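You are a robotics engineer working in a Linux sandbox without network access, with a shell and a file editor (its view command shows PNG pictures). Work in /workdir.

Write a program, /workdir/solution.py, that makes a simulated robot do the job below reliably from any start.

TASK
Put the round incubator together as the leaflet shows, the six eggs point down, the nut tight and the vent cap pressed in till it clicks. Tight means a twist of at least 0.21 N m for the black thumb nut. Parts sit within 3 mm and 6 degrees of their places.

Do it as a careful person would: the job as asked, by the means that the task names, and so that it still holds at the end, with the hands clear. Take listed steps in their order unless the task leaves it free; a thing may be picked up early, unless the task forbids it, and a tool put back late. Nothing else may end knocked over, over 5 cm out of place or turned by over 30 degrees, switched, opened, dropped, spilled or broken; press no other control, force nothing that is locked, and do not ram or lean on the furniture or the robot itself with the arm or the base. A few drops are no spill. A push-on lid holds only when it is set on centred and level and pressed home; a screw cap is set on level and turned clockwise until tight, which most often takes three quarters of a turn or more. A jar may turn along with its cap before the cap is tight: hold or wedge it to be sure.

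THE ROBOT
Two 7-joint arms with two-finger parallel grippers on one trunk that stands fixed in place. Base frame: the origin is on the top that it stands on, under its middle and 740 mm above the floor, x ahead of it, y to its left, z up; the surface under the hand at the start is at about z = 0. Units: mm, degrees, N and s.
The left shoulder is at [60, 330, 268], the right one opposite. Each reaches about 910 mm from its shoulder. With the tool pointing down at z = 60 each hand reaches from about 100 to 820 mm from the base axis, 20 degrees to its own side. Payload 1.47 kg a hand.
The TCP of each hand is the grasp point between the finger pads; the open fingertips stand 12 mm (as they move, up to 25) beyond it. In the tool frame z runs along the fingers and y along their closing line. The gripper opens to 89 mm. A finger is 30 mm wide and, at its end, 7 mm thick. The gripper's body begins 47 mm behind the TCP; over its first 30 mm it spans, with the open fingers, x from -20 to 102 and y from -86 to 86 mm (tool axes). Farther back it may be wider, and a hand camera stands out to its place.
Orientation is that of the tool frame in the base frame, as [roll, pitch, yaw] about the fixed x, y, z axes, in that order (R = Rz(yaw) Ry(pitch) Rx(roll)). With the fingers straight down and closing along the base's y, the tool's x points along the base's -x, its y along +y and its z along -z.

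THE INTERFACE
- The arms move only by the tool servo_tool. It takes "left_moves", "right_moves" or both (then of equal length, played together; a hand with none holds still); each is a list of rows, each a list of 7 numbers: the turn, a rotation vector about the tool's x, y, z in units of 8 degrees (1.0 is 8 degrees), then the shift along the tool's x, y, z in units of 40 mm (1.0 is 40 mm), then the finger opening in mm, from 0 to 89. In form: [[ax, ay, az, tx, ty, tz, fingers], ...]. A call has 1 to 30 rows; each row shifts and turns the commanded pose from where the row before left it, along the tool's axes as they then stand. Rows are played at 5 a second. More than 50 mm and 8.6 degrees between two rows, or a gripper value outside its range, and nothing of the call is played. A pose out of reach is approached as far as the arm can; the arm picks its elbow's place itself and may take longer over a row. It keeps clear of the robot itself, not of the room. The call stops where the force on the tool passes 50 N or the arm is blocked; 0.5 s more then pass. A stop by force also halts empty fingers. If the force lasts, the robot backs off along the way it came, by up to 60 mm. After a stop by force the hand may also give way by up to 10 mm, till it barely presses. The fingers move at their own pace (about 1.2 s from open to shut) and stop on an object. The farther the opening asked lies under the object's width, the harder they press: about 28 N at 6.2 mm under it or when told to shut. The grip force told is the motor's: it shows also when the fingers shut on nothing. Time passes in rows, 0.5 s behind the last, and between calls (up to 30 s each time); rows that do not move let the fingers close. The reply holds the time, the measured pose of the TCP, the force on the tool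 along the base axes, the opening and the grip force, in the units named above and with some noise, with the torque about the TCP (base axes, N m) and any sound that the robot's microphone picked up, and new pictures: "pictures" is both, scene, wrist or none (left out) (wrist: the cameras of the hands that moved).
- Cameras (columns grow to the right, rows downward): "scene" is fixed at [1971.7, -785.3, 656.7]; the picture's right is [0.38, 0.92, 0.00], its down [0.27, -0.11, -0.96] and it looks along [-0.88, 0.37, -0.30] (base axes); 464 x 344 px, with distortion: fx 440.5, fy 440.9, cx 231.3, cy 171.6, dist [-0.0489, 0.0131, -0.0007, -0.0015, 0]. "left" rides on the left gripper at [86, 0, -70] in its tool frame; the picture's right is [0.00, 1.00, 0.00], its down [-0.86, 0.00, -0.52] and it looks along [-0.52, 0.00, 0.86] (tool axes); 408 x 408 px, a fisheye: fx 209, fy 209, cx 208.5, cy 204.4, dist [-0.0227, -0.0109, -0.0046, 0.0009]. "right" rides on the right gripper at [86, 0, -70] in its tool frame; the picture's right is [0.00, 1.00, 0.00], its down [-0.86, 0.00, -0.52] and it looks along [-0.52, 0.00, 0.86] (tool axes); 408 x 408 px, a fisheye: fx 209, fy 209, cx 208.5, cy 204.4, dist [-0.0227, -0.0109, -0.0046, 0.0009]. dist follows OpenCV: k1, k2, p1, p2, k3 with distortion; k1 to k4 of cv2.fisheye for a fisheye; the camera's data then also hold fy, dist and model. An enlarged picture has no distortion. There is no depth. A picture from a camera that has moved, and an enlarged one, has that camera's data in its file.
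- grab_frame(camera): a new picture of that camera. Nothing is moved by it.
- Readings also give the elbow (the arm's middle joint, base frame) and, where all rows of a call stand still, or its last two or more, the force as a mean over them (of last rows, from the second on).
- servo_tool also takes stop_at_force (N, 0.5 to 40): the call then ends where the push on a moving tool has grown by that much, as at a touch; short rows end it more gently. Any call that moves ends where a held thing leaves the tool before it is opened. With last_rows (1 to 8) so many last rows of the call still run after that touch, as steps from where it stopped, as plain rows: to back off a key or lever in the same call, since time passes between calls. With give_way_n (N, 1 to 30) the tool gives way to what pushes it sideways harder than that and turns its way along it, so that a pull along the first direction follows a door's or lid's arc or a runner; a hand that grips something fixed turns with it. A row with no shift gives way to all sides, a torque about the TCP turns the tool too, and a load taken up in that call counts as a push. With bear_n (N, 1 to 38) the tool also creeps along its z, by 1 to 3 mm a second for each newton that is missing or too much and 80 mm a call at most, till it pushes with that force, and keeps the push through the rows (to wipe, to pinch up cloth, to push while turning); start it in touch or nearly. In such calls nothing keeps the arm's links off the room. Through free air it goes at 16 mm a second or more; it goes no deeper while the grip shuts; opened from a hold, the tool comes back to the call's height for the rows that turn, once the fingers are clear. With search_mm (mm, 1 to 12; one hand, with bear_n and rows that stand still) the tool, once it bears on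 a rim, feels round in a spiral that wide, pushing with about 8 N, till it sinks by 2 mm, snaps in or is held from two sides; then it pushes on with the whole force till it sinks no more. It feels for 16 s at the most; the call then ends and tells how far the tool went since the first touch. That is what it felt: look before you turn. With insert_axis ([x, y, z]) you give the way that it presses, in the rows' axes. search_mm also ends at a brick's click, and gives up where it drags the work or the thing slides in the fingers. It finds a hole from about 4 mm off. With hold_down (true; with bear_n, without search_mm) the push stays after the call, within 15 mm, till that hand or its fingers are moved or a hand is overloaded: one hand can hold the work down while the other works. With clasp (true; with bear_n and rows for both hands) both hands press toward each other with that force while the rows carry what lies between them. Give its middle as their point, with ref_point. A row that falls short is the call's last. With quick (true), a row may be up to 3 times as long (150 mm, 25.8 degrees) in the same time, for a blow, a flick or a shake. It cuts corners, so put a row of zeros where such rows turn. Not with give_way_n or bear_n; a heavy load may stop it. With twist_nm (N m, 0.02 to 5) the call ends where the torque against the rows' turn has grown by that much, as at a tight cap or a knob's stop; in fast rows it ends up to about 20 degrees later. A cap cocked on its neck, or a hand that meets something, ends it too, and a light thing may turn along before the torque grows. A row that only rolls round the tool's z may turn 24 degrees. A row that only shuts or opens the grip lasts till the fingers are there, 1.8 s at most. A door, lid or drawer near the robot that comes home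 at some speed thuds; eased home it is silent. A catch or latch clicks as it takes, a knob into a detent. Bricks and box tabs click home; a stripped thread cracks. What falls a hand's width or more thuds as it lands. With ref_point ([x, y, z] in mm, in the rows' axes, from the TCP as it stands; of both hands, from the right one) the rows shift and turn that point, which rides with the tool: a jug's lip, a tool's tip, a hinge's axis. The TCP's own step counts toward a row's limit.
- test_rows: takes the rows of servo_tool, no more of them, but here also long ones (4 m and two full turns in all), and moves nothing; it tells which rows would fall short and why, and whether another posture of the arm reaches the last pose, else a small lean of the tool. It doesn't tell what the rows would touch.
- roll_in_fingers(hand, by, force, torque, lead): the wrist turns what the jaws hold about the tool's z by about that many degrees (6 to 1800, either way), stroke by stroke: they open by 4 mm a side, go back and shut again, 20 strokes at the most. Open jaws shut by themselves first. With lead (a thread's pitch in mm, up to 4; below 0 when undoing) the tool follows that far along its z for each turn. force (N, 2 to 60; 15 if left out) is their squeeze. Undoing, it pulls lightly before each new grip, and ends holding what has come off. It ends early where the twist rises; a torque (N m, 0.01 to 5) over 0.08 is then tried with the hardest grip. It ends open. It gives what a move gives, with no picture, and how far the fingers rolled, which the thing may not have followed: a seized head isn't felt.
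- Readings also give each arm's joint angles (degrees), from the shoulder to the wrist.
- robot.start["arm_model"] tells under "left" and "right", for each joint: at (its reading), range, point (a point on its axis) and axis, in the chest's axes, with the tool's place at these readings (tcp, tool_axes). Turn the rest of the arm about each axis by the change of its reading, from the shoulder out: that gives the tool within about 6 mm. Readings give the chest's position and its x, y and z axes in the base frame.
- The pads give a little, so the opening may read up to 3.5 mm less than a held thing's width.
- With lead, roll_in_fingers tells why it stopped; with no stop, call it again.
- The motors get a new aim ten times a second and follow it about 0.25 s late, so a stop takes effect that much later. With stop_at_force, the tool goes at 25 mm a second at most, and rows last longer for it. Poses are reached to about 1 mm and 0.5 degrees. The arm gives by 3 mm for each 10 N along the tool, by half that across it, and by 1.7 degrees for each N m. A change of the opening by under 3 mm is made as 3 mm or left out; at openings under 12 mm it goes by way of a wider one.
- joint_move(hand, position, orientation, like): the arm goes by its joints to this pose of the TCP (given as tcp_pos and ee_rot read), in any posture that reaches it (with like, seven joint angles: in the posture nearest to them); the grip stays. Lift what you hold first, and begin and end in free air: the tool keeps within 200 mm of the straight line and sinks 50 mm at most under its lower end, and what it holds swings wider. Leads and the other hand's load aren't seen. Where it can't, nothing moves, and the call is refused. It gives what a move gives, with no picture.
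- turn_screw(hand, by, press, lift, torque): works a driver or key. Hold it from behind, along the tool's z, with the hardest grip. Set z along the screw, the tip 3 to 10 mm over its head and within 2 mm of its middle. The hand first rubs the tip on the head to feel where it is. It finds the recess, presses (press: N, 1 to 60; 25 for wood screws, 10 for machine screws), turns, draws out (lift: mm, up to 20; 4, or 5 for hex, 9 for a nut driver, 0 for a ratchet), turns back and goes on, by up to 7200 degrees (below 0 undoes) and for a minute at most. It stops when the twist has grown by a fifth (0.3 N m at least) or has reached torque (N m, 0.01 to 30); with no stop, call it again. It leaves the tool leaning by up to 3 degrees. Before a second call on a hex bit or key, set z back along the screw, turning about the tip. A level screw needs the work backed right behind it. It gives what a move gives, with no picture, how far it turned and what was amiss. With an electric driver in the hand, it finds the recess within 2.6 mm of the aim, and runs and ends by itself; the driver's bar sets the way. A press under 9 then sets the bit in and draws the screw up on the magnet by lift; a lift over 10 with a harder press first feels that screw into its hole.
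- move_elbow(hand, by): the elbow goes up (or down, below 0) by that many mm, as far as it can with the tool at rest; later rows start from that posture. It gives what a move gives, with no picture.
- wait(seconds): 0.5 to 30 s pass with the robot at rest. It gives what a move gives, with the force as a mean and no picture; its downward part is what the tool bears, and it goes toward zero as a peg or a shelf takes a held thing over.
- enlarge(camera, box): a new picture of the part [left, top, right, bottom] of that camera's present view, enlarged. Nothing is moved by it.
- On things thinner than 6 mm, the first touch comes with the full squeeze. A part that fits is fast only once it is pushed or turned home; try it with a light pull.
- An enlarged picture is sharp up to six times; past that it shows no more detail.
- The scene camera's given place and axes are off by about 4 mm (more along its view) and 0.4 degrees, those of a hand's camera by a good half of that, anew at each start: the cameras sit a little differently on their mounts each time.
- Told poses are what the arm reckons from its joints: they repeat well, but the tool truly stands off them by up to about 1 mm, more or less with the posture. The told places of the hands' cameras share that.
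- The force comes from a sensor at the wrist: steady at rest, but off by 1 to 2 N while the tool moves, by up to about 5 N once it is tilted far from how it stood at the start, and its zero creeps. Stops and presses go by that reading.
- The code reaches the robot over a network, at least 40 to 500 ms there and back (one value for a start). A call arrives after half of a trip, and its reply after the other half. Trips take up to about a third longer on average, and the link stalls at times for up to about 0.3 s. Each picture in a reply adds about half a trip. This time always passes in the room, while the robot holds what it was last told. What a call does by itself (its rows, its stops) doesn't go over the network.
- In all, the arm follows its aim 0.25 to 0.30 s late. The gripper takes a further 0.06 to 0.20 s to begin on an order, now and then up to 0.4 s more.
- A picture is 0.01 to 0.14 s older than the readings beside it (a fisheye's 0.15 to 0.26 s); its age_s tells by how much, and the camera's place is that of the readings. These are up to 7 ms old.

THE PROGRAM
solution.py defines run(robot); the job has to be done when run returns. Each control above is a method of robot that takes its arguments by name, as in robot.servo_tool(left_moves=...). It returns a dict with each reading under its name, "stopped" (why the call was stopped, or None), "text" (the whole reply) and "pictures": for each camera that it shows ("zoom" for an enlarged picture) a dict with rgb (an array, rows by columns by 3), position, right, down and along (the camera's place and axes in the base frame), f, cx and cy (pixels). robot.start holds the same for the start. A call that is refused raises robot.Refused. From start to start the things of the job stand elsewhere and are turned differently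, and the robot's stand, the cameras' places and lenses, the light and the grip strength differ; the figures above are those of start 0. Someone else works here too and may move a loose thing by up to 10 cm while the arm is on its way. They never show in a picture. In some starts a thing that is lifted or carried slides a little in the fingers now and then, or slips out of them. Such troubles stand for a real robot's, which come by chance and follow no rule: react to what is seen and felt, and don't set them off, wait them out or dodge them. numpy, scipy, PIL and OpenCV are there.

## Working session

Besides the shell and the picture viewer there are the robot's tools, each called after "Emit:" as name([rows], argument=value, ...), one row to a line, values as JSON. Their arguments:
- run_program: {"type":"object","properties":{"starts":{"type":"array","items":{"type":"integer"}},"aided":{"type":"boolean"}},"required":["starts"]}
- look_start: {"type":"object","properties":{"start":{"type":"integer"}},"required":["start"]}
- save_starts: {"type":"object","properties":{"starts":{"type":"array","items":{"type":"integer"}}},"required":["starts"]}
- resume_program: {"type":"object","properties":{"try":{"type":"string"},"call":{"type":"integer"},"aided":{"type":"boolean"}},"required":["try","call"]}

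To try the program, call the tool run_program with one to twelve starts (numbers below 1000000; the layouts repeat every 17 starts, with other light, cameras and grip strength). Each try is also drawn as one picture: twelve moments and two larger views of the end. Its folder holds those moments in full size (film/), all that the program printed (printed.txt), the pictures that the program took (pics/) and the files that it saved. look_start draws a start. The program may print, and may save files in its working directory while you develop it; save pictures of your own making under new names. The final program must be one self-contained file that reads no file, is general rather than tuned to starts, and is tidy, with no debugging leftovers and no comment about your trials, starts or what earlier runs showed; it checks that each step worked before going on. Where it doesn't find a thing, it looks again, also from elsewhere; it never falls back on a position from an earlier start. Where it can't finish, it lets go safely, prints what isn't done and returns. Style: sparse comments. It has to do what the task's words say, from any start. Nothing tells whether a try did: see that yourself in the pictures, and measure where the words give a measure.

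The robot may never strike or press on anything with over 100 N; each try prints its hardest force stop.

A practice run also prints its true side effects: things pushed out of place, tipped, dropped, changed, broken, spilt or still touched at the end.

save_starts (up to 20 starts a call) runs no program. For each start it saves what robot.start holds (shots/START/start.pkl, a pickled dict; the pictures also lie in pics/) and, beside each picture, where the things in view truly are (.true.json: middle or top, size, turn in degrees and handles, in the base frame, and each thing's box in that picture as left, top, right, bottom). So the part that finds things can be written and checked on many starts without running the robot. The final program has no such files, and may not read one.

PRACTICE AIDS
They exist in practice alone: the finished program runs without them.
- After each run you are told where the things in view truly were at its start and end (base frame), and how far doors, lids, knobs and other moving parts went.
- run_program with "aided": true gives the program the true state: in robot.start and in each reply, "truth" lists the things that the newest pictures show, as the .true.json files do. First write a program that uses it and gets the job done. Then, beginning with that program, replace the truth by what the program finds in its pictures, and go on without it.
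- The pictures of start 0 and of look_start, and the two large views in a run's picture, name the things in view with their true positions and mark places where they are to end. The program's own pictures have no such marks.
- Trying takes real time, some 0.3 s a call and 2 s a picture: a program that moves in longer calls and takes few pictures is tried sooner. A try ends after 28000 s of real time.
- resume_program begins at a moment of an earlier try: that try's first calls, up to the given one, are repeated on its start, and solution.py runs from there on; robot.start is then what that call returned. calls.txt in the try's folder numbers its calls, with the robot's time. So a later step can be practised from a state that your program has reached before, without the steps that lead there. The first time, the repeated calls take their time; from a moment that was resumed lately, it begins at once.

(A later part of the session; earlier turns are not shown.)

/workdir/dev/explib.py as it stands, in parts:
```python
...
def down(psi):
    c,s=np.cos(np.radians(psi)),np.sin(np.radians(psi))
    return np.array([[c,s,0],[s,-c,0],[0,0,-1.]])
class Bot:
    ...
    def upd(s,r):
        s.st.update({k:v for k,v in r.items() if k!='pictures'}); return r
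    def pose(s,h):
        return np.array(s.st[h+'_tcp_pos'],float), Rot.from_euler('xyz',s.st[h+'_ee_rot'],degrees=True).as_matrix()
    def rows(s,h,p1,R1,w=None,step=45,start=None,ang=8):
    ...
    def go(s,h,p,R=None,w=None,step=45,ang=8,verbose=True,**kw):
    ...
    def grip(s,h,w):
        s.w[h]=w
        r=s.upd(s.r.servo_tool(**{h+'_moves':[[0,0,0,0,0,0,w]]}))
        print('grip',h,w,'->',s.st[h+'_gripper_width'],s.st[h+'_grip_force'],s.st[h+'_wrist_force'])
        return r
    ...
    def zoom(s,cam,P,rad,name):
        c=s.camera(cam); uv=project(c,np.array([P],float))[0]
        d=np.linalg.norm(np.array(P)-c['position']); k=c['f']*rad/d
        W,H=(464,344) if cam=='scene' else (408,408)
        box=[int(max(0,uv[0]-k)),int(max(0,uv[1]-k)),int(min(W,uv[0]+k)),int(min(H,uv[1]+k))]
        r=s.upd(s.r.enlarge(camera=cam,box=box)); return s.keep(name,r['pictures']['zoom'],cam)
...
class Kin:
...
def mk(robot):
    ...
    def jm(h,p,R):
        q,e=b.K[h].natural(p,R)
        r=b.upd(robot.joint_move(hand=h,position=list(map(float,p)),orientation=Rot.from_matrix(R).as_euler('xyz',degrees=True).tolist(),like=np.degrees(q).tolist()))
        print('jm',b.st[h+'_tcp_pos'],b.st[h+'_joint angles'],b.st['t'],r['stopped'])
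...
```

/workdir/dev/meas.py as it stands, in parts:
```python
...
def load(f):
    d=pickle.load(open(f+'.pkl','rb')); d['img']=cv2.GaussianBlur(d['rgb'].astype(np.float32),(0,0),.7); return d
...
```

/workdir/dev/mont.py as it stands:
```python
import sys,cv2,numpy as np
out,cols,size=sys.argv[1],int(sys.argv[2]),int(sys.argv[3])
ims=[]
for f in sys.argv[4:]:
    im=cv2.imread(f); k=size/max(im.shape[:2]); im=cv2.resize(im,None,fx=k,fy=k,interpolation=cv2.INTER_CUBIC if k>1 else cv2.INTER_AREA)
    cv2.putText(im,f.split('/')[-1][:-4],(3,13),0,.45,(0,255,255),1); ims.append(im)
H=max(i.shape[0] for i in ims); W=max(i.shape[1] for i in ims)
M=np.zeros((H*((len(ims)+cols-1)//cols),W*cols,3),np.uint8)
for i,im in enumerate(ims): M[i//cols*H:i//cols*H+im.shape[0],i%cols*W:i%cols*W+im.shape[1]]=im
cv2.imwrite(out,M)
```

View /tmp/m.png

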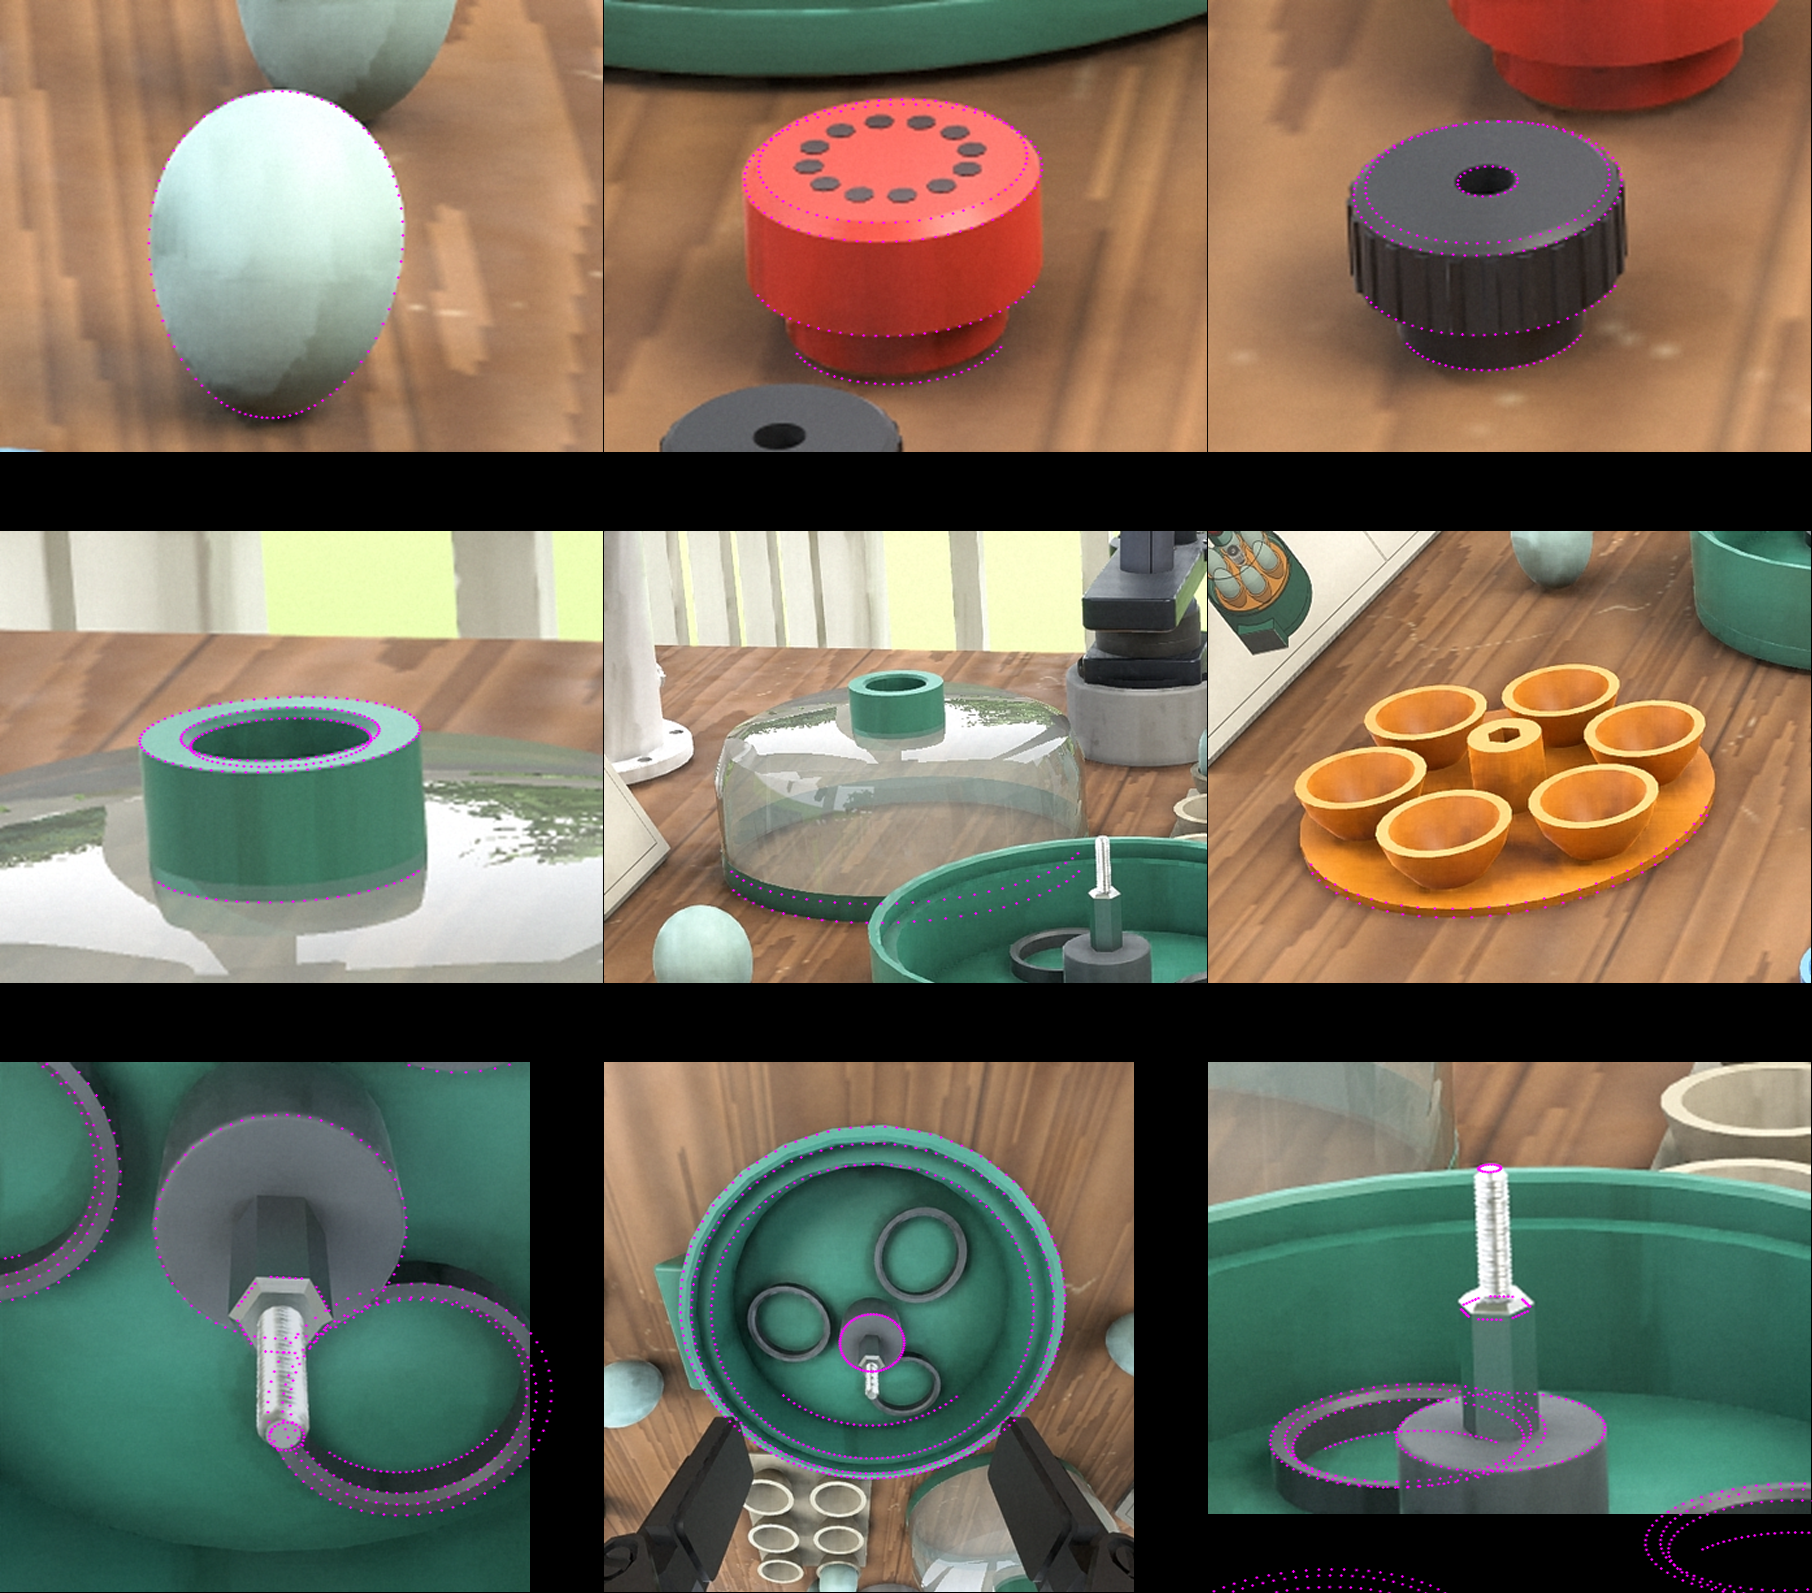

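```bash
cd /workdir/dev; cat > e4.py <<'E'
def run(robot):
    b=mk(robot)
    def extra(r): print('   ',[l for l in r['text'].split('\n') if not l.startswith(('left_','right_','chest'))], r['stopped'], {k:v for k,v in r.items() if not k.startswith(('left_','right_','chest','text','pictures','truth','stopped'))})
    def tr(name):
        r=robot.grab_frame(camera='scene'); print('   TRUTH',[(t['centre'],t['yaw'],t['tilt'],t['foot_top_z']) for t in r['truth'] if t['name']==name])
    b.jm('right',[350,-400,400],down(0))
    b.jm('left',[400,250,300],down(-10))
    def mv(h,p,R=None,w=None,**kw):
        b.go(h,p,R,w,verbose=False,**kw); b.upd(robot.wait(seconds=.5)); R=b.pose(h)[1] if R is None else R
        return b.go(h,p,R,w,**kw)
    def pick(h,P,z,psi,wo,wc,name):
        R=down(psi); b.go(h,[*b.pose(h)[0][:2],200],verbose=False); b.go(h,[P[0],P[1],200],R,wo,verbose=False)
        mv(h,[P[0],P[1],z+35],R); mv(h,[P[0],P[1],z],R,step=12); b.grip(h,wc); b.upd(robot.wait(seconds=.5))
        b.zoom('scene',[P[0],P[1],z],60,name+'_grip')
        b.go(h,[P[0],P[1],z+30],R,step=15); b.upd(robot.wait(seconds=.5)); print('weight',b.st[h+'_wrist_force'],b.st[h+'_gripper_width'])
        b.zoom(h,[P[0],P[1],z+30-15],38 if name!='car' else 100,name+'_held')
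        b.go(h,[P[0],P[1],200],R,verbose=False)
    def put(h,P,z,psi,f=6,above=25):
        R=down(psi); b.go(h,[P[0],P[1],200],R,verbose=False); mv(h,[P[0],P[1],z+above],R)
        r=b.go(h,[P[0],P[1],z-4],R,step=2,stop_at_force=f); extra(r)
    def off(h,w):
        b.grip(h,w); b.go(h,b.pose(h)[0]+[0,0,60],step=20)
    h='left'; B=np.array([430.4,45.3])
    pick(h,[457.1,253.0],35,0,60,36,'pot'); put(h,B+[0,52],48,90); off(h,52); tr('water pot'); b.zoom(h,[*B,30],110,'pot_in')
    b.go(h,[450,200,250],down(0)); b.jm('left',[300,450,330],down(0))
    h='right'; b.jm(h,[550,-100,330],down(20)); B=np.array([429.9,44.3])
    pick(h,[657.4,-79.35],42,-4.7+30,38,22,'car'); put(h,B,83,30,above=50); off(h,38); tr('egg carousel'); b.zoom(h,[*B,60],110,'car_in')
    b.go(h,[450,0,300],down(20)); b.jm('right',[350,-400,400],down(0))
    h='left'; b.jm('left',[400,250,300],down(-10)); B=np.array([430.4,45.3])
    pick(h,[659.5,75],30,-23,50,24,'nut'); put(h,B,105,-38,f=4,above=25)
    b.zoom('scene',[*B,90],40,'nut_on0')
    for i in range(4):
        r=b.upd(robot.roll_in_fingers(hand=h,by=720,force=20,torque=.28,lead=1.0)); extra(r); print(b.st[h+'_tcp_pos'],b.st[h+'_ee_rot'],b.st[h+'_wrist_force'],b.st[h+'_ft_torque'],b.st[h+'_gripper_width'])
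        tr('black thumb nut'); b.zoom('scene',[*B,90],40,f'nut_on{i+1}')
        if r['stopped']: break
    tr('round incubator base')
E
cat explib.py e4.py > ../solution.py
```

```text
(no output)
```

Emit:
run_program(starts=[4], aided=true)

```text
start 4: the program ran to its end; ended at 279 s after 90 calls; force stops 0; side effects: none; picture: runs/007_start4/film.png
truly, at the start (base frame, mm): round incubator base middle [430.0, 53.0, 46.0], turned -180.0 degrees; water pot middle [456.0, 252.0, 13.0], turned 32.0 degrees; water pot middle [797.0, 97.0, 13.0], turned -179.0 degrees; water pot middle [871.0, 164.0, 13.0], turned -24.0 degrees; egg carousel middle [657.0, -79.0, 17.0], turned 175.0 degrees; hatching egg middle [429.0, -134.0, 27.0], turned 58.0 degrees; hatching egg middle [215.0, 322.0, 27.0], turned 36.0 degrees; hatching egg middle [129.0, 67.0, 31.0], turned 180.0 degrees; hatching egg middle [378.0, 215.0, 27.0], turned -148.0 degrees; hatching egg middle [356.0, 300.0, 27.0], turned 61.0 degrees; hatching egg middle [55.0, 91.0, 27.0], turned -169.0 degrees; clear dome middle [210.0, -98.0, 48.0], turned -174.0 degrees; black thumb nut middle [659.0, 75.0, 9.0], turned -3.0 degrees; vent cap middle [598.0, 79.0, 13.0], turned -73.0 degrees; leaflet middle [430.0, -319.0, 133.0], turned -180.0 degrees; hatching egg holder middle [195.0, 100.0, 13.0], turned 180.0 degrees
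truly, at the end (base frame, mm): round incubator base middle [430.0, 53.0, 46.0], turned 180.0 degrees; water pot middle [431.0, 96.0, 27.0], turned 122.0 degrees; water pot middle [797.0, 97.0, 13.0], turned -179.0 degrees; water pot middle [871.0, 164.0, 13.0], turned -24.0 degrees; egg carousel middle [430.0, 45.0, 59.0], turned 180.0 degrees; hatching egg middle [429.0, -134.0, 27.0], turned 58.0 degrees; hatching egg middle [215.0, 322.0, 27.0], turned 36.0 degrees; hatching egg middle [129.0, 67.0, 31.0], turned 180.0 degrees; hatching egg middle [378.0, 215.0, 27.0], turned -148.0 degrees; hatching egg middle [356.0, 300.0, 27.0], turned 61.0 degrees; hatching egg middle [55.0, 91.0, 27.0], turned -169.0 degrees; clear dome middle [210.0, -98.0, 48.0], turned -174.0 degrees; black thumb nut middle [430.0, 45.0, 85.0], turned -29.0 degrees; vent cap middle [598.0, 79.0, 13.0], turned -73.0 degrees; hatching egg holder middle [195.0, 100.0, 13.0], turned 180.0 degrees; leaflet middle [430.0, -319.0, 133.0], turned -180.0 degrees
8] elb [299.0, 241.0, 421.0] F [0.4, -0.2, 0.3] w 49.3 0.1 t 89.0 None
grip left 24 -> 30.4 16.4 [0.1, -0.2, 0.5]
go left [659.5  75.   60. ] err [-0.7  0.5  0.5] [-0.1 -0.1 -0. ] q [19.1, 46.3, 5.6, 77.6, -4.8, 56.5, 2.6] elb [293.2, 244.0, 432.9] F [0.2, 0.4, -0.1] w 30.4 16.8 t 93.4 None
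weight [0.1, 0.2, -0.1] 30.4
go left [430.4  45.3 130. ] err [-0.4 -0.8 -0.1] [0.4 0.  0.1] q [23.8, 7.1, 14.2, 125.9, -3.0, 47.2, 1.9] elb [134.0, 283.0, 552.0] F [-0.1, 0.2, 0.2] w 30.4 16.5 t 101.4 None
go left [430.4  45.3 101. ] err [ 0.1 -0.7 10.9] [-0.2 -0.   0.1] q [23.7, 9.1, 14.1, 126.9, -2.9, 44.3, 1.6] elb [142.9, 280.1, 549.0] F [0.6, -0.2, 0.9] w 30.4 16.3 t 104.3 stopped in row 12 (left hand): the force on the tool changed by as much as was asked; the commanded pose now lies on the row's line, as far along as the tool got
    ['t: 104.3', "left joints allow a turn about the tool's z of: [180.0, -170.0]", "stopped in row 12 (left hand): the force on the tool changed by as much as was asked; the commanded pose now lies on the row's line, as far along as the tool got"] stopped in row 12 (left hand): the force on the tool changed by as much as was asked; the commanded pose now lies on the row's line, as far along as the tool got {'t': 104.3, "left joints allow a turn about the tool's z of": [180.0, -170.0]}
    ['t: 157.0', 'fingers rolled: 720.0', 'strokes: 6'] None {'t': 157.0, 'fingers rolled': 720.0, 'strokes': 6}
[430.6, 44.9, 109.2] [179.1, 0.0, -37.9] [0.3, 0.2, 0.6] [-0.04, 0.05, -0.01] 45.2
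   TRUTH [([430.0, 45.0, 89.0], -21.0, 0, [80.0, 98.0])]
    ['t: 210.8', 'fingers rolled: 720.0', 'strokes: 6'] None {'t': 210.8, 'fingers rolled': 720.0, 'strokes': 6}
[430.7, 44.7, 108.0] [179.3, 0.2, -38.3] [0.1, 0.4, 0.5] [-0.07, 0.0, -0.01] 45.2
   TRUTH [([430.0, 45.0, 87.0], -23.0, 0, [78.0, 96.0])]
    ['t: 265.3', 'fingers rolled: 720.0', 'strokes: 6'] None {'t': 265.3, 'fingers rolled': 720.0, 'strokes': 6}
[430.1, 45.0, 105.8] [179.1, 0.1, -38.7] [0.1, 0.0, 0.1] [-0.01, 0.01, -0.01] 45.2
   TRUTH [([430.0, 45.0, 85.0], -23.0, 0, [76.0, 94.0])]
    ['t: 278.3', 'fingers rolled: 0.0', 'strokes: 2', 'stopped: the twist at the wrist rose to the torque asked for'] the twist at the wrist rose to the torque asked for {'t': 278.3, 'fingers rolled': 0.0, 'strokes': 2}
[430.2, 44.8, 105.6] [179.5, 0.0, -43.9] [0.1, 0.2, 0.4] [-0.04, 0.01, -0.01] 45.2
   TRUTH [([430.0, 45.0, 85.0], -29.0, 0, [76.0, 94.0])]
   TRUTH [([430.0, 53.0, 46.0], 180.0, 0, [0.0, 92.0])]
```

```bash
cd /workdir/runs/007_start4; sed -E 's/ q \[[^]]*\] elb \[[^]]*\]//' printed.txt | cut -c1-260 | head -52; python3 /workdir/dev/mont.py /tmp/m.png 4 420 pot_grip.png pot_held.png pot_in.png car_grip.png car_held.png car_in.png nut_grip.png nut_held.png nut_on0.png nut_on1.png nut_on3.png nut_on4.png; tail -22 calls.txt
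```

```text
jm [349.9, -400.3, 399.5] [-12.7, -32.4, -0.6, 118.1, -0.4, 94.4, -13.0] 3.3 None
jm [399.7, 250.1, 299.6] [13.1, -25.2, 0.2, 129.4, 0.0, 75.9, 3.4] 6.9 None
go left [457.1 253.   70. ] err [ 0.6  0.1 -0.2] [ 0.2 -0.  -0.4] F [0.3, -0.2, 0.0] w 60.0 0.1 t 12.4 None
go left [457.1 253.   35. ] err [0.2 0.2 0.1] [-0.3  0.1  0.2] F [0.0, 0.1, -0.2] w 60.0 0.0 t 15.5 None
grip left 36 -> 42.0 16.0 [0.1, 0.1, 0.1]
go left [457.1 253.   65. ] err [-0.2  0.2 -0.7] [ 0.1 -0.2 -0.3] F [0.0, 0.1, -0.2] w 42.0 15.8 t 19.7 None
weight [-0.1, 0.2, 0.0] 42.0
go left [430.4  97.3  73. ] err [ 0.2  0.  -0.6] [-0.1  0.  -0.2] F [0.3, 0.0, 0.4] w 42.0 16.4 t 28.5 None
go left [430.4  97.3  44. ] err [ 0.7 -0.9  4.8] [ 0.1 -0.  -0.2] F [0.0, 0.0, 0.5] w 42.0 16.6 t 32.3 stopped in row 15 (left hand): the force on the tool changed by as much as was asked; the commanded pose now lies on the row's line, as far along as the tool
    ['t: 32.3', "left joints allow a turn about the tool's z of: [340.0, -50.0]", "stopped in row 15 (left hand): the force on the tool changed by as much as was asked; the commanded pose now lies on the row's line, as far along as the tool got"] stopped in ro
grip left 52 -> 51.9 0.0 [0.2, 0.1, 0.1]
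go left [430.   96.5 108.8] err [0.9 0.8 0.6] [ 0.  -0.3  0.1] F [0.4, -0.3, 0.2] w 51.9 0.0 t 34.8 None
   TRUTH [([431.0, 96.0, 27.0], 122.0, 0, [14.0, 39.0]), ([797.0, 97.0, 13.0], -179.0, 0, [0.0, 25.0]), ([871.0, 164.0, 13.0], -24.0, 0, [0.0, 25.0])]
go left [450. 200. 250.] err [ 0.1 -0.1 -0.7] [0.1 0.1 0.1] F [0.1, 0.0, -0.1] w 51.9 0.1 t 38.0 None
jm [299.8, 450.1, 330.1] [-25.3, -41.6, -1.0, 135.3, -0.5, 86.1, -25.7] 39.7 None
jm [550.3, -99.7, 330.0] [24.6, 13.0, 0.6, 83.9, 0.0, 83.3, 5.1] 41.5 None
go right [657.4  -79.35  77.  ] err [0.1  0.55 0.  ] [ 0.  -0.1  0.1] F [-0.4, -0.2, 0.3] w 37.7 0.1 t 48.8 None
go right [657.4  -79.35  42.  ] err [ 0.4  -0.05  0.7 ] [ 0.1 -0.  -0.3] F [-1.6, -0.8, 4.0] w 37.7 0.6 t 51.9 None
grip right 22 -> 29.6 20.4 [0.5, -0.4, 2.4]
go right [657.4  -79.35  72.  ] err [-0.4  -0.35 -1.  ] [0.  0.  0.2] F [-0.1, -0.1, -1.3] w 29.6 20.1 t 55.5 None
weight [-0.3, -0.1, -1.2] 29.6
go right [429.9  44.3 133. ] err [-0.2  0.4  0.6] [-0.2  0.1 -0.1] F [-0.4, 0.0, -1.1] w 29.6 20.2 t 64.3 None
go right [429.9  44.3  79. ] err [-0.3  0.6  4.9] [ 0.2  0.2 -0.1] F [-0.8, -0.3, 0.9] w 29.6 20.3 t 70.5 stopped in row 28 (right hand): the force on the tool changed by as much as was asked; the commanded pose now lies on the row's line, as far along as the 
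    ['t: 70.5', "right joints allow a turn about the tool's z of: [200.0, -230.0]", "stopped in row 28 (right hand): the force on the tool changed by as much as was asked; the commanded pose now lies on the row's line, as far along as the tool got"] stopped in
grip right 38 -> 38.0 0.1 [-0.5, -0.1, 0.2]
go right [429.6  44.9 143.9] err [-0.4 -0.4 -0.1] [ 0.2 -0.3  0. ] F [-0.2, -0.3, -0.3] w 38.0 0.0 t 73.3 None
   TRUTH [([430.0, 45.0, 59.0], 180.0, 0, [42.0, 76.0])]
go right [450.   0. 300.] err [ 0.2  0.1 -0.4] [-0.1  0.1  0.2] F [-0.5, 0.0, -0.1] w 38.0 0.0 t 75.8 None
jm [349.3, -400.1, 399.3] [-12.9, -32.6, -0.4, 118.3, -0.3, 94.3, -13.3] 77.7 None
jm [400.1, 249.1, 300.6] [12.6, -25.3, 0.6, 129.3, 0.3, 75.9, 3.2] 79.3 None
go left [659.5  75.   65. ] err [ 0.4 -0.3  0.4] [-0.1 -0.2 -0. ] F [0.4, 0.0, 0.2] w 49.3 0.1 t 85.9 None
go left [659.5  75.   30. ] err [ 0.1  0.5 -0.4] [ 0.1  0.2 -0. ] F [0.4, -0.2, 0.3] w 49.3 0.1 t 89.0 None
grip left 24 -> 30.4 16.4 [0.1, -0.2, 0.5]
go left [659.5  75.   60. ] err [-0.7  0.5  0.5] [-0.1 -0.1 -0. ] F [0.2, 0.4, -0.1] w 30.4 16.8 t 93.4 None
weight [0.1, 0.2, -0.1] 30.4
go left [430.4  45.3 130. ] err [-0.4 -0.8 -0.1] [0.4 0.  0.1] F [-0.1, 0.2, 0.2] w 30.4 16.5 t 101.4 None
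go left [430.4  45.3 101. ] err [ 0.1 -0.7 10.9] [-0.2 -0.   0.1] F [0.6, -0.2, 0.9] w 30.4 16.3 t 104.3 stopped in row 12 (left hand): the force on the tool changed by as much as was asked; the commanded pose now lies on the row's line, as far along as the to
    ['t: 104.3', "left joints allow a turn about the tool's z of: [180.0, -170.0]", "stopped in row 12 (left hand): the force on the tool changed by as much as was asked; the commanded pose now lies on the row's line, as far along as the tool got"] stopped in 
    ['t: 157.0', 'fingers rolled: 720.0', 'strokes: 6'] None {'t': 157.0, 'fingers rolled': 720.0, 'strokes': 6}
[430.6, 44.9, 109.2] [179.1, 0.0, -37.9] [0.3, 0.2, 0.6] [-0.04, 0.05, -0.01] 45.2
   TRUTH [([430.0, 45.0, 89.0], -21.0, 0, [80.0, 98.0])]
    ['t: 210.8', 'fingers rolled: 720.0', 'strokes: 6'] None {'t': 210.8, 'fingers rolled': 720.0, 'strokes': 6}
[430.7, 44.7, 108.0] [179.3, 0.2, -38.3] [0.1, 0.4, 0.5] [-0.07, 0.0, -0.01] 45.2
   TRUTH [([430.0, 45.0, 87.0], -23.0, 0, [78.0, 96.0])]
    ['t: 265.3', 'fingers rolled: 720.0', 'strokes: 6'] None {'t': 265.3, 'fingers rolled': 720.0, 'strokes': 6}
[430.1, 45.0, 105.8] [179.1, 0.1, -38.7] [0.1, 0.0, 0.1] [-0.01, 0.01, -0.01] 45.2
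   TRUTH [([430.0, 45.0, 85.0], -23.0, 0, [76.0, 94.0])]
    ['t: 278.3', 'fingers rolled: 0.0', 'strokes: 2', 'stopped: the twist at the wrist rose to the torque asked for'] the twist at the wrist rose to the torque asked for {'t': 278.3, 'fingers rolled': 0.0, 'strokes': 2}
[430.2, 44.8, 105.6] [179.5, 0.0, -43.9] [0.1, 0.2, 0.4] [-0.04, 0.01, -0.01] 45.2
   TRUTH [([430.0, 45.0, 85.0], -29.0, 0, [76.0, 94.0])]
   TRUTH [([430.0, 53.0, 46.0], 180.0, 0, [0.0, 92.0])]
69 94.5 s wait
70 94.6 s enlarge
71 96.4 s servo_tool
72 98.3 s servo_tool
73 99.3 s servo_tool
74 100.4 s wait
75 101.4 s servo_tool
76 104.3 s servo_tool
77 104.4 s enlarge
78 157.0 s roll_in_fingers
79 157.1 s grab_frame
80 157.2 s enlarge
81 210.8 s roll_in_fingers
82 210.8 s grab_frame
83 210.9 s enlarge
84 265.3 s roll_in_fingers
85 265.4 s grab_frame
86 265.5 s enlarge
87 278.3 s roll_in_fingers
88 278.4 s grab_frame
89 278.5 s enlarge
90 278.6 s grab_frame
```

View /tmp/m.png

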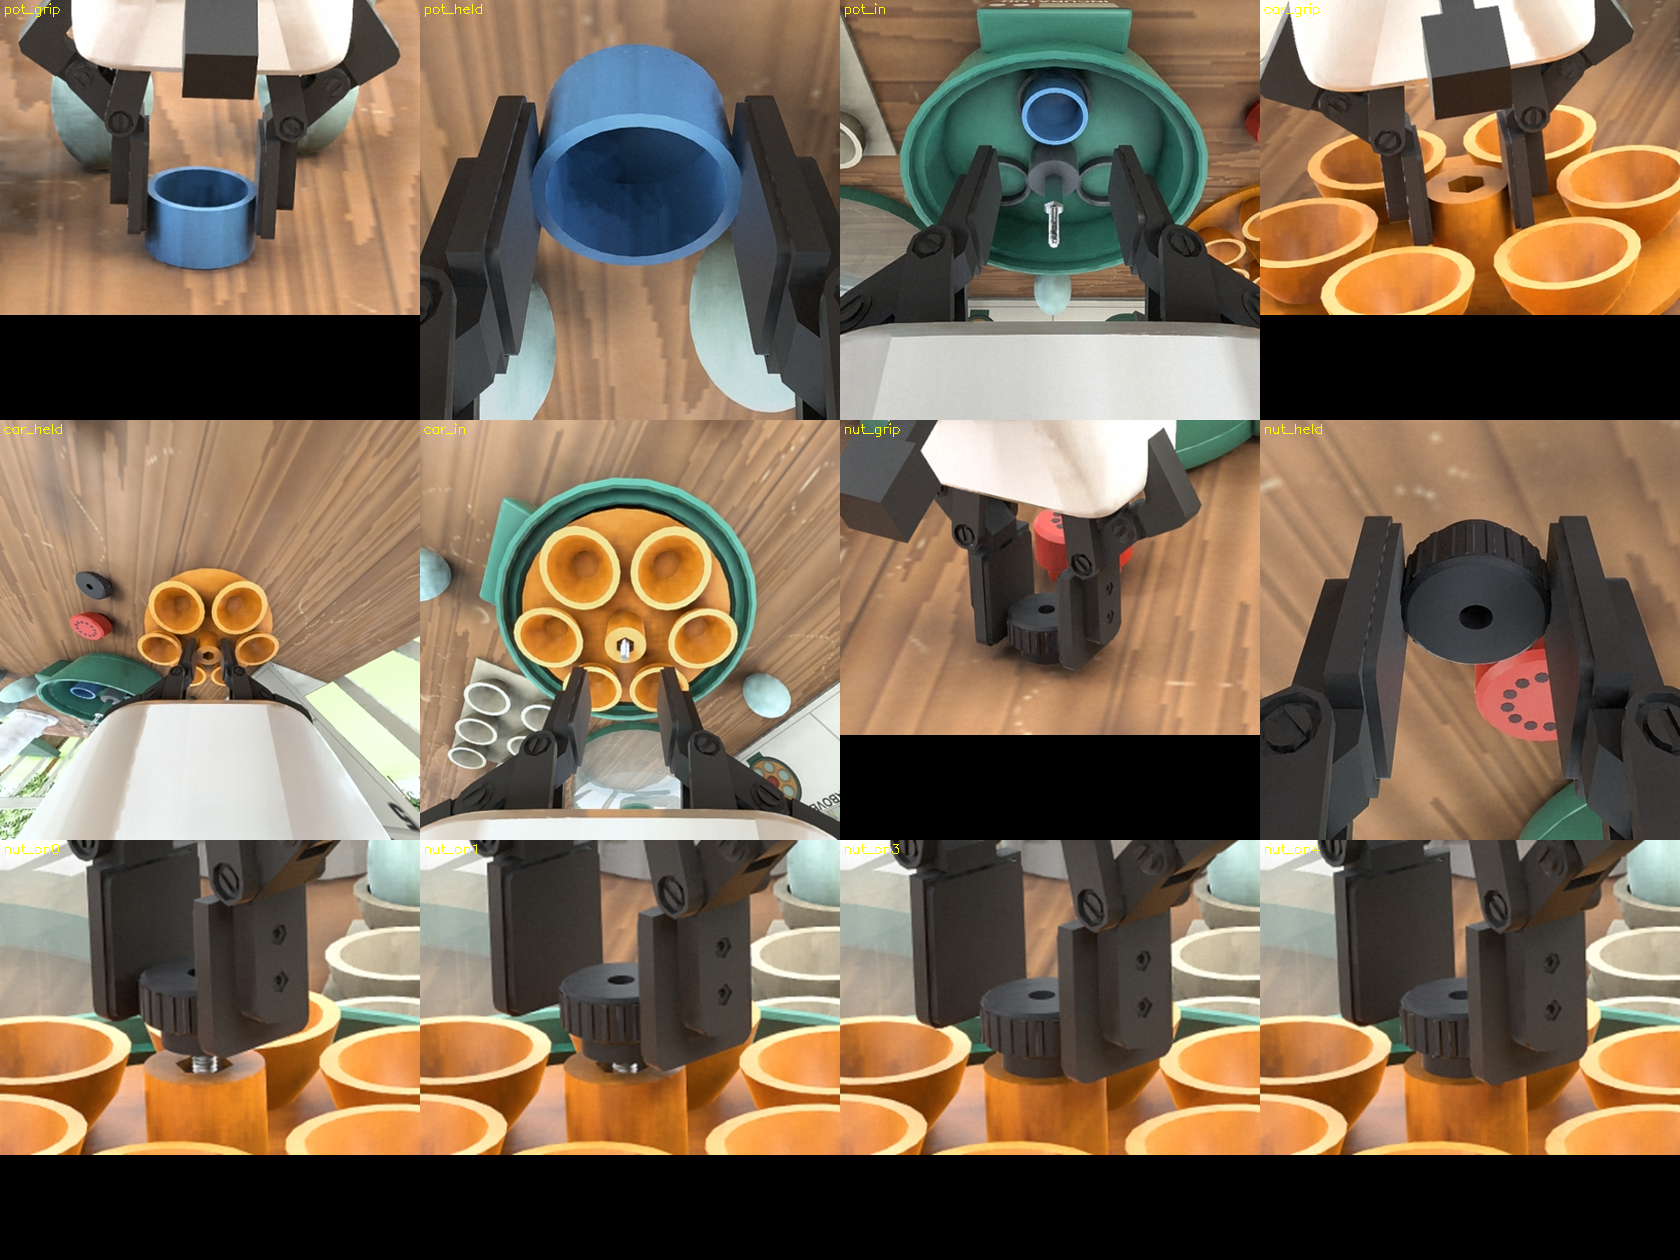

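```bash
cd /workdir/dev; cat > e5.py <<'E'
def run(robot):
    print(robot.start.keys())
    s0=pickle.load(open('/workdir/shots/4/start.pkl','rb'))
    robot.start['arm_model']=s0['arm_model']; robot.start['pictures']={'scene':s0['pictures']['scene']}
    b=mk(robot)
    def extra(r): print('   ',{k:v for k,v in r.items() if not k.startswith(('left_','right_','chest','text','pictures','truth','left j','right j'))})
    def tr(name):
        r=robot.grab_frame(camera='scene'); print('   TRUTH',[(t['centre'],t['yaw'],t['tilt'],t['foot_top_z']) for t in r['truth'] if t['name']==name])
    h='left'
    def raw(rows,**kw):
        r=b.upd(robot.servo_tool(left_moves=rows,**kw)); print('raw',rows[0],len(rows),kw,'->',b.st[h+'_tcp_pos'],b.st[h+'_ee_rot'],b.st[h+'_wrist_force'],b.st[h+'_ft_torque'],b.st[h+'_gripper_width'],b.st[h+'_grip_force'],b.st['t'],r['stopped']); return r
    raw([[0,0,0,0,0,0,0]]); raw([[0,0,0,0,0,0,0]]*3)
    for i in range(2):
        extra(raw([[0,0,.15,0,0,0,0]]*20,twist_nm=.26)); tr('black thumb nut')
    raw([[0,0,0,0,0,0,45]]); b.w[h]=45
    b.go(h,b.pose(h)[0]+[0,0,80],step=20)
    for i in range(3): raw([[0,0,0,0,0,0,45]])
    for i in range(3): raw([[0,0,0,.005,0,0,45]])
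    for i in range(3): raw([[0,0,0,.025,0,0,45]])
    for i in range(4): raw([[0,0,0,0,0,.25*(-1)**i,45]])
    for i in range(2): b.upd(robot.wait(seconds=.5)); print(b.st[h+'_tcp_pos'],b.st[h+'_ee_rot'])
    for i in range(4): raw([[0,0,0,0,0,(-1)**i,45]]+[[0,0,0,0,0,0,45]]*3)
    def mv(h,p,R=None,w=None,**kw):
        b.go(h,p,R,w,verbose=False,**kw); b.upd(robot.wait(seconds=.5)); R=b.pose(h)[1] if R is None else R
        return b.go(h,p,R,w,**kw)
    def pick(h,P,z,psi,wo,wc,name,zc=200):
        R=down(psi); b.go(h,[*b.pose(h)[0][:2],zc],verbose=False); b.go(h,[P[0],P[1],zc],R,wo,verbose=False)
        mv(h,[P[0],P[1],z+35],R); mv(h,[P[0],P[1],z],R,step=12); b.grip(h,wc); b.upd(robot.wait(seconds=.5))
        b.zoom('scene',[P[0],P[1],z],60,name+'_grip')
        b.go(h,[P[0],P[1],z+30],R,step=15); b.upd(robot.wait(seconds=.5)); print('weight',b.st[h+'_wrist_force'],b.st[h+'_gripper_width'])
        b.zoom(h,[P[0],P[1],z+30-15],38,name+'_held')
        b.go(h,[P[0],P[1],zc],R,verbose=False)
    def put(h,P,z,psi,f=6,above=25,zc=200):
        R=down(psi); b.go(h,[P[0],P[1],zc],R,verbose=False); mv(h,[P[0],P[1],z+above],R)
        r=b.go(h,[P[0],P[1],z-4],R,step=2,stop_at_force=f); extra(r)
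    def off(h,w):
        b.grip(h,w); b.go(h,b.pose(h)[0]+[0,0,60],step=20)
    B=np.array([430.4,45.3])
    pick(h,[356.3,300.2],48,0,60,39,'egg'); tr('hatching egg'); put(h,B+58*np.array([.5,.866]),94,-30,f=3); tr('hatching egg'); off(h,52); tr('hatching egg'); b.zoom(h,[*B,70],80,'egg_in')
    pick(h,[378.3,215.2],48,0,60,39,'egg2'); put(h,B+58*np.array([1,0])+[1.5,1.5],94,-90,f=3); tr('hatching egg'); off(h,52); tr('hatching egg'); b.zoom(h,[*B,70],80,'egg2_in')
    pick(h,[210.5,-98],101,-60,66,40,'dome',zc=230); put(h,B,149,-40,f=8,zc=230); b.zoom('scene',[*B,80],120,'dome_on'); off(h,60); tr('clear dome'); b.zoom(h,[*B,100],80,'dome_in')
    pick(h,[598.5,79.85],37,-25,58,33,'cap',zc=230); put(h,B,170,-40,f=5,zc=230); tr('vent cap')
    for f in (10,20,35):
        extra(raw([[0,0,0,0,0,.025,33]]*20,stop_at_force=f)); tr('vent cap')
    off(h,56); b.zoom('scene',[*B,140],50,'cap_on')
E
cat explib.py e5.py > ../solution.py
```

```text
(no output)
```

Emit:
resume_program(try="runs/007_start4", call=87, aided=true)

```text
start 4: the program ran to its end; ended at 432 s after 133 calls; force stops 0; side effects: none; picture: runs/008_start4/film.png
truly, at the start (base frame, mm): round incubator base middle [430.0, 53.0, 46.0], turned -180.0 degrees; water pot middle [456.0, 252.0, 13.0], turned 32.0 degrees; water pot middle [797.0, 97.0, 13.0], turned -179.0 degrees; water pot middle [871.0, 164.0, 13.0], turned -24.0 degrees; egg carousel middle [657.0, -79.0, 17.0], turned 175.0 degrees; hatching egg middle [429.0, -134.0, 27.0], turned 58.0 degrees; hatching egg middle [215.0, 322.0, 27.0], turned 36.0 degrees; hatching egg middle [129.0, 67.0, 31.0], turned 180.0 degrees; hatching egg middle [378.0, 215.0, 27.0], turned -148.0 degrees; hatching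 egg middle [356.0, 300.0, 27.0], turned 61.0 degrees; hatching egg middle [55.0, 91.0, 27.0], turned -169.0 degrees; clear dome middle [210.0, -98.0, 48.0], turned -174.0 degrees; black thumb nut middle [659.0, 75.0, 9.0], turned -3.0 degrees; vent cap middle [598.0, 79.0, 13.0], turned -73.0 degrees; leaflet middle [430.0, -319.0, 133.0], turned -180.0 degrees; hatching egg holder middle [195.0, 100.0, 13.0], turned 180.0 degrees
truly, at the end (base frame, mm): round incubator base middle [430.0, 53.0, 46.0], turned 180.0 degrees; water pot middle [431.0, 96.0, 27.0], turned 122.0 degrees; water pot middle [797.0, 97.0, 13.0], turned -179.0 degrees; water pot middle [871.0, 164.0, 13.0], turned -24.0 degrees; egg carousel middle [430.0, 45.0, 59.0], turned 180.0 degrees; hatching egg middle [429.0, -134.0, 27.0], turned 58.0 degrees; hatching egg middle [215.0, 322.0, 27.0], turned 36.0 degrees; hatching egg middle [129.0, 67.0, 31.0], turned 180.0 degrees; hatching egg middle [488.0, 45.0, 73.0], turned 119.0 degrees; hatching egg middle [459.0, 95.0, 73.0], turned 31.0 degrees; hatching egg middle [55.0, 91.0, 27.0], turned -169.0 degrees; clear dome middle [430.0, 45.0, 96.0], turned -154.0 degrees; black thumb nut middle [430.0, 45.0, 85.0], turned -30.0 degrees; vent cap middle [430.0, 45.0, 147.0], turned -89.0 degrees; hatching egg holder middle [195.0, 100.0, 13.0], turned 180.0 degrees; leaflet middle [430.0, -319.0, 133.0], turned -180.0 degrees
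 the tool got"}
   TRUTH [([430.0, 45.0, 147.0], -88.0, 1, [134.0, 161.0])]
raw [0, 0, 0, 0, 0, 0.025, 33] 20 {'stop_at_force': 10} -> [430.1, 45.3, 171.9] [-180.0, -0.3, -40.2] [0.4, 0.3, 1.3] [-0.04, 0.02, 0.01] 40.0 16.3 420.4 stopped in row 8 (left hand): the force on the tool changed by as much as was asked; the commanded pose now lies on the row's line, as far along as the tool got
    {'stopped': "stopped in row 8 (left hand): the force on the tool changed by as much as was asked; the commanded pose now lies on the row's line, as far along as the tool got", 't': 420.4, 'stopped in row 8 (left hand)': "the force on the tool changed by as much as was asked; the commanded pose now lies on the row's line, as far along as the tool got"}
   TRUTH [([430.0, 45.0, 147.0], -88.0, 0, [134.0, 161.0])]
raw [0, 0, 0, 0, 0, 0.025, 33] 20 {'stop_at_force': 20} -> [431.0, 44.9, 167.8] [180.0, -0.5, -40.1] [0.6, -0.8, 1.2] [0.0, -0.02, 0.0] 40.0 16.4 424.6 stopped in row 17 (left hand): the force on the tool changed by as much as was asked; the commanded pose now lies on the row's line, as far along as the tool got
    {'stopped': "stopped in row 17 (left hand): the force on the tool changed by as much as was asked; the commanded pose now lies on the row's line, as far along as the tool got", 't': 424.6, 'stopped in row 17 (left hand)': "the force on the tool changed by as much as was asked; the commanded pose now lies on the row's line, as far along as the tool got"}
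   TRUTH [([430.0, 46.0, 147.0], -89.0, 0, [134.0, 160.0])]
raw [0, 0, 0, 0, 0, 0.025, 33] 20 {'stop_at_force': 35} -> [431.2, 44.6, 167.7] [180.0, -0.5, -40.1] [0.1, -0.3, 2.3] [-0.03, -0.02, 0.01] 40.0 17.1 429.4 stopped in row 20 (left hand): the force on the tool changed by as much as was asked; the commanded pose now lies on the row's line, as far along as the tool got
    {'stopped': "stopped in row 20 (left hand): the force on the tool changed by as much as was asked; the commanded pose now lies on the row's line, as far along as the tool got", 't': 429.4, 'stopped in row 20 (left hand)': "the force on the tool changed by as much as was asked; the commanded pose now lies on the row's line, as far along as the tool got"}
   TRUTH [([430.0, 45.0, 147.0], -89.0, 0, [134.0, 160.0])]
grip left 56 -> 55.7 0.0 [-0.3, 0.5, 0.5]
go left [429.4  45.6 227. ] err [-0.1 -0.4  1.2] [-0.   0.1  0. ] q [19.0, -0.6, 18.4, 117.7, 0.6, 62.7, -2.9] elb [99.0, 299.0, 562.1] F [0.2, 0.4, 1.1] w 55.7 0.0 t 431.9 None
```

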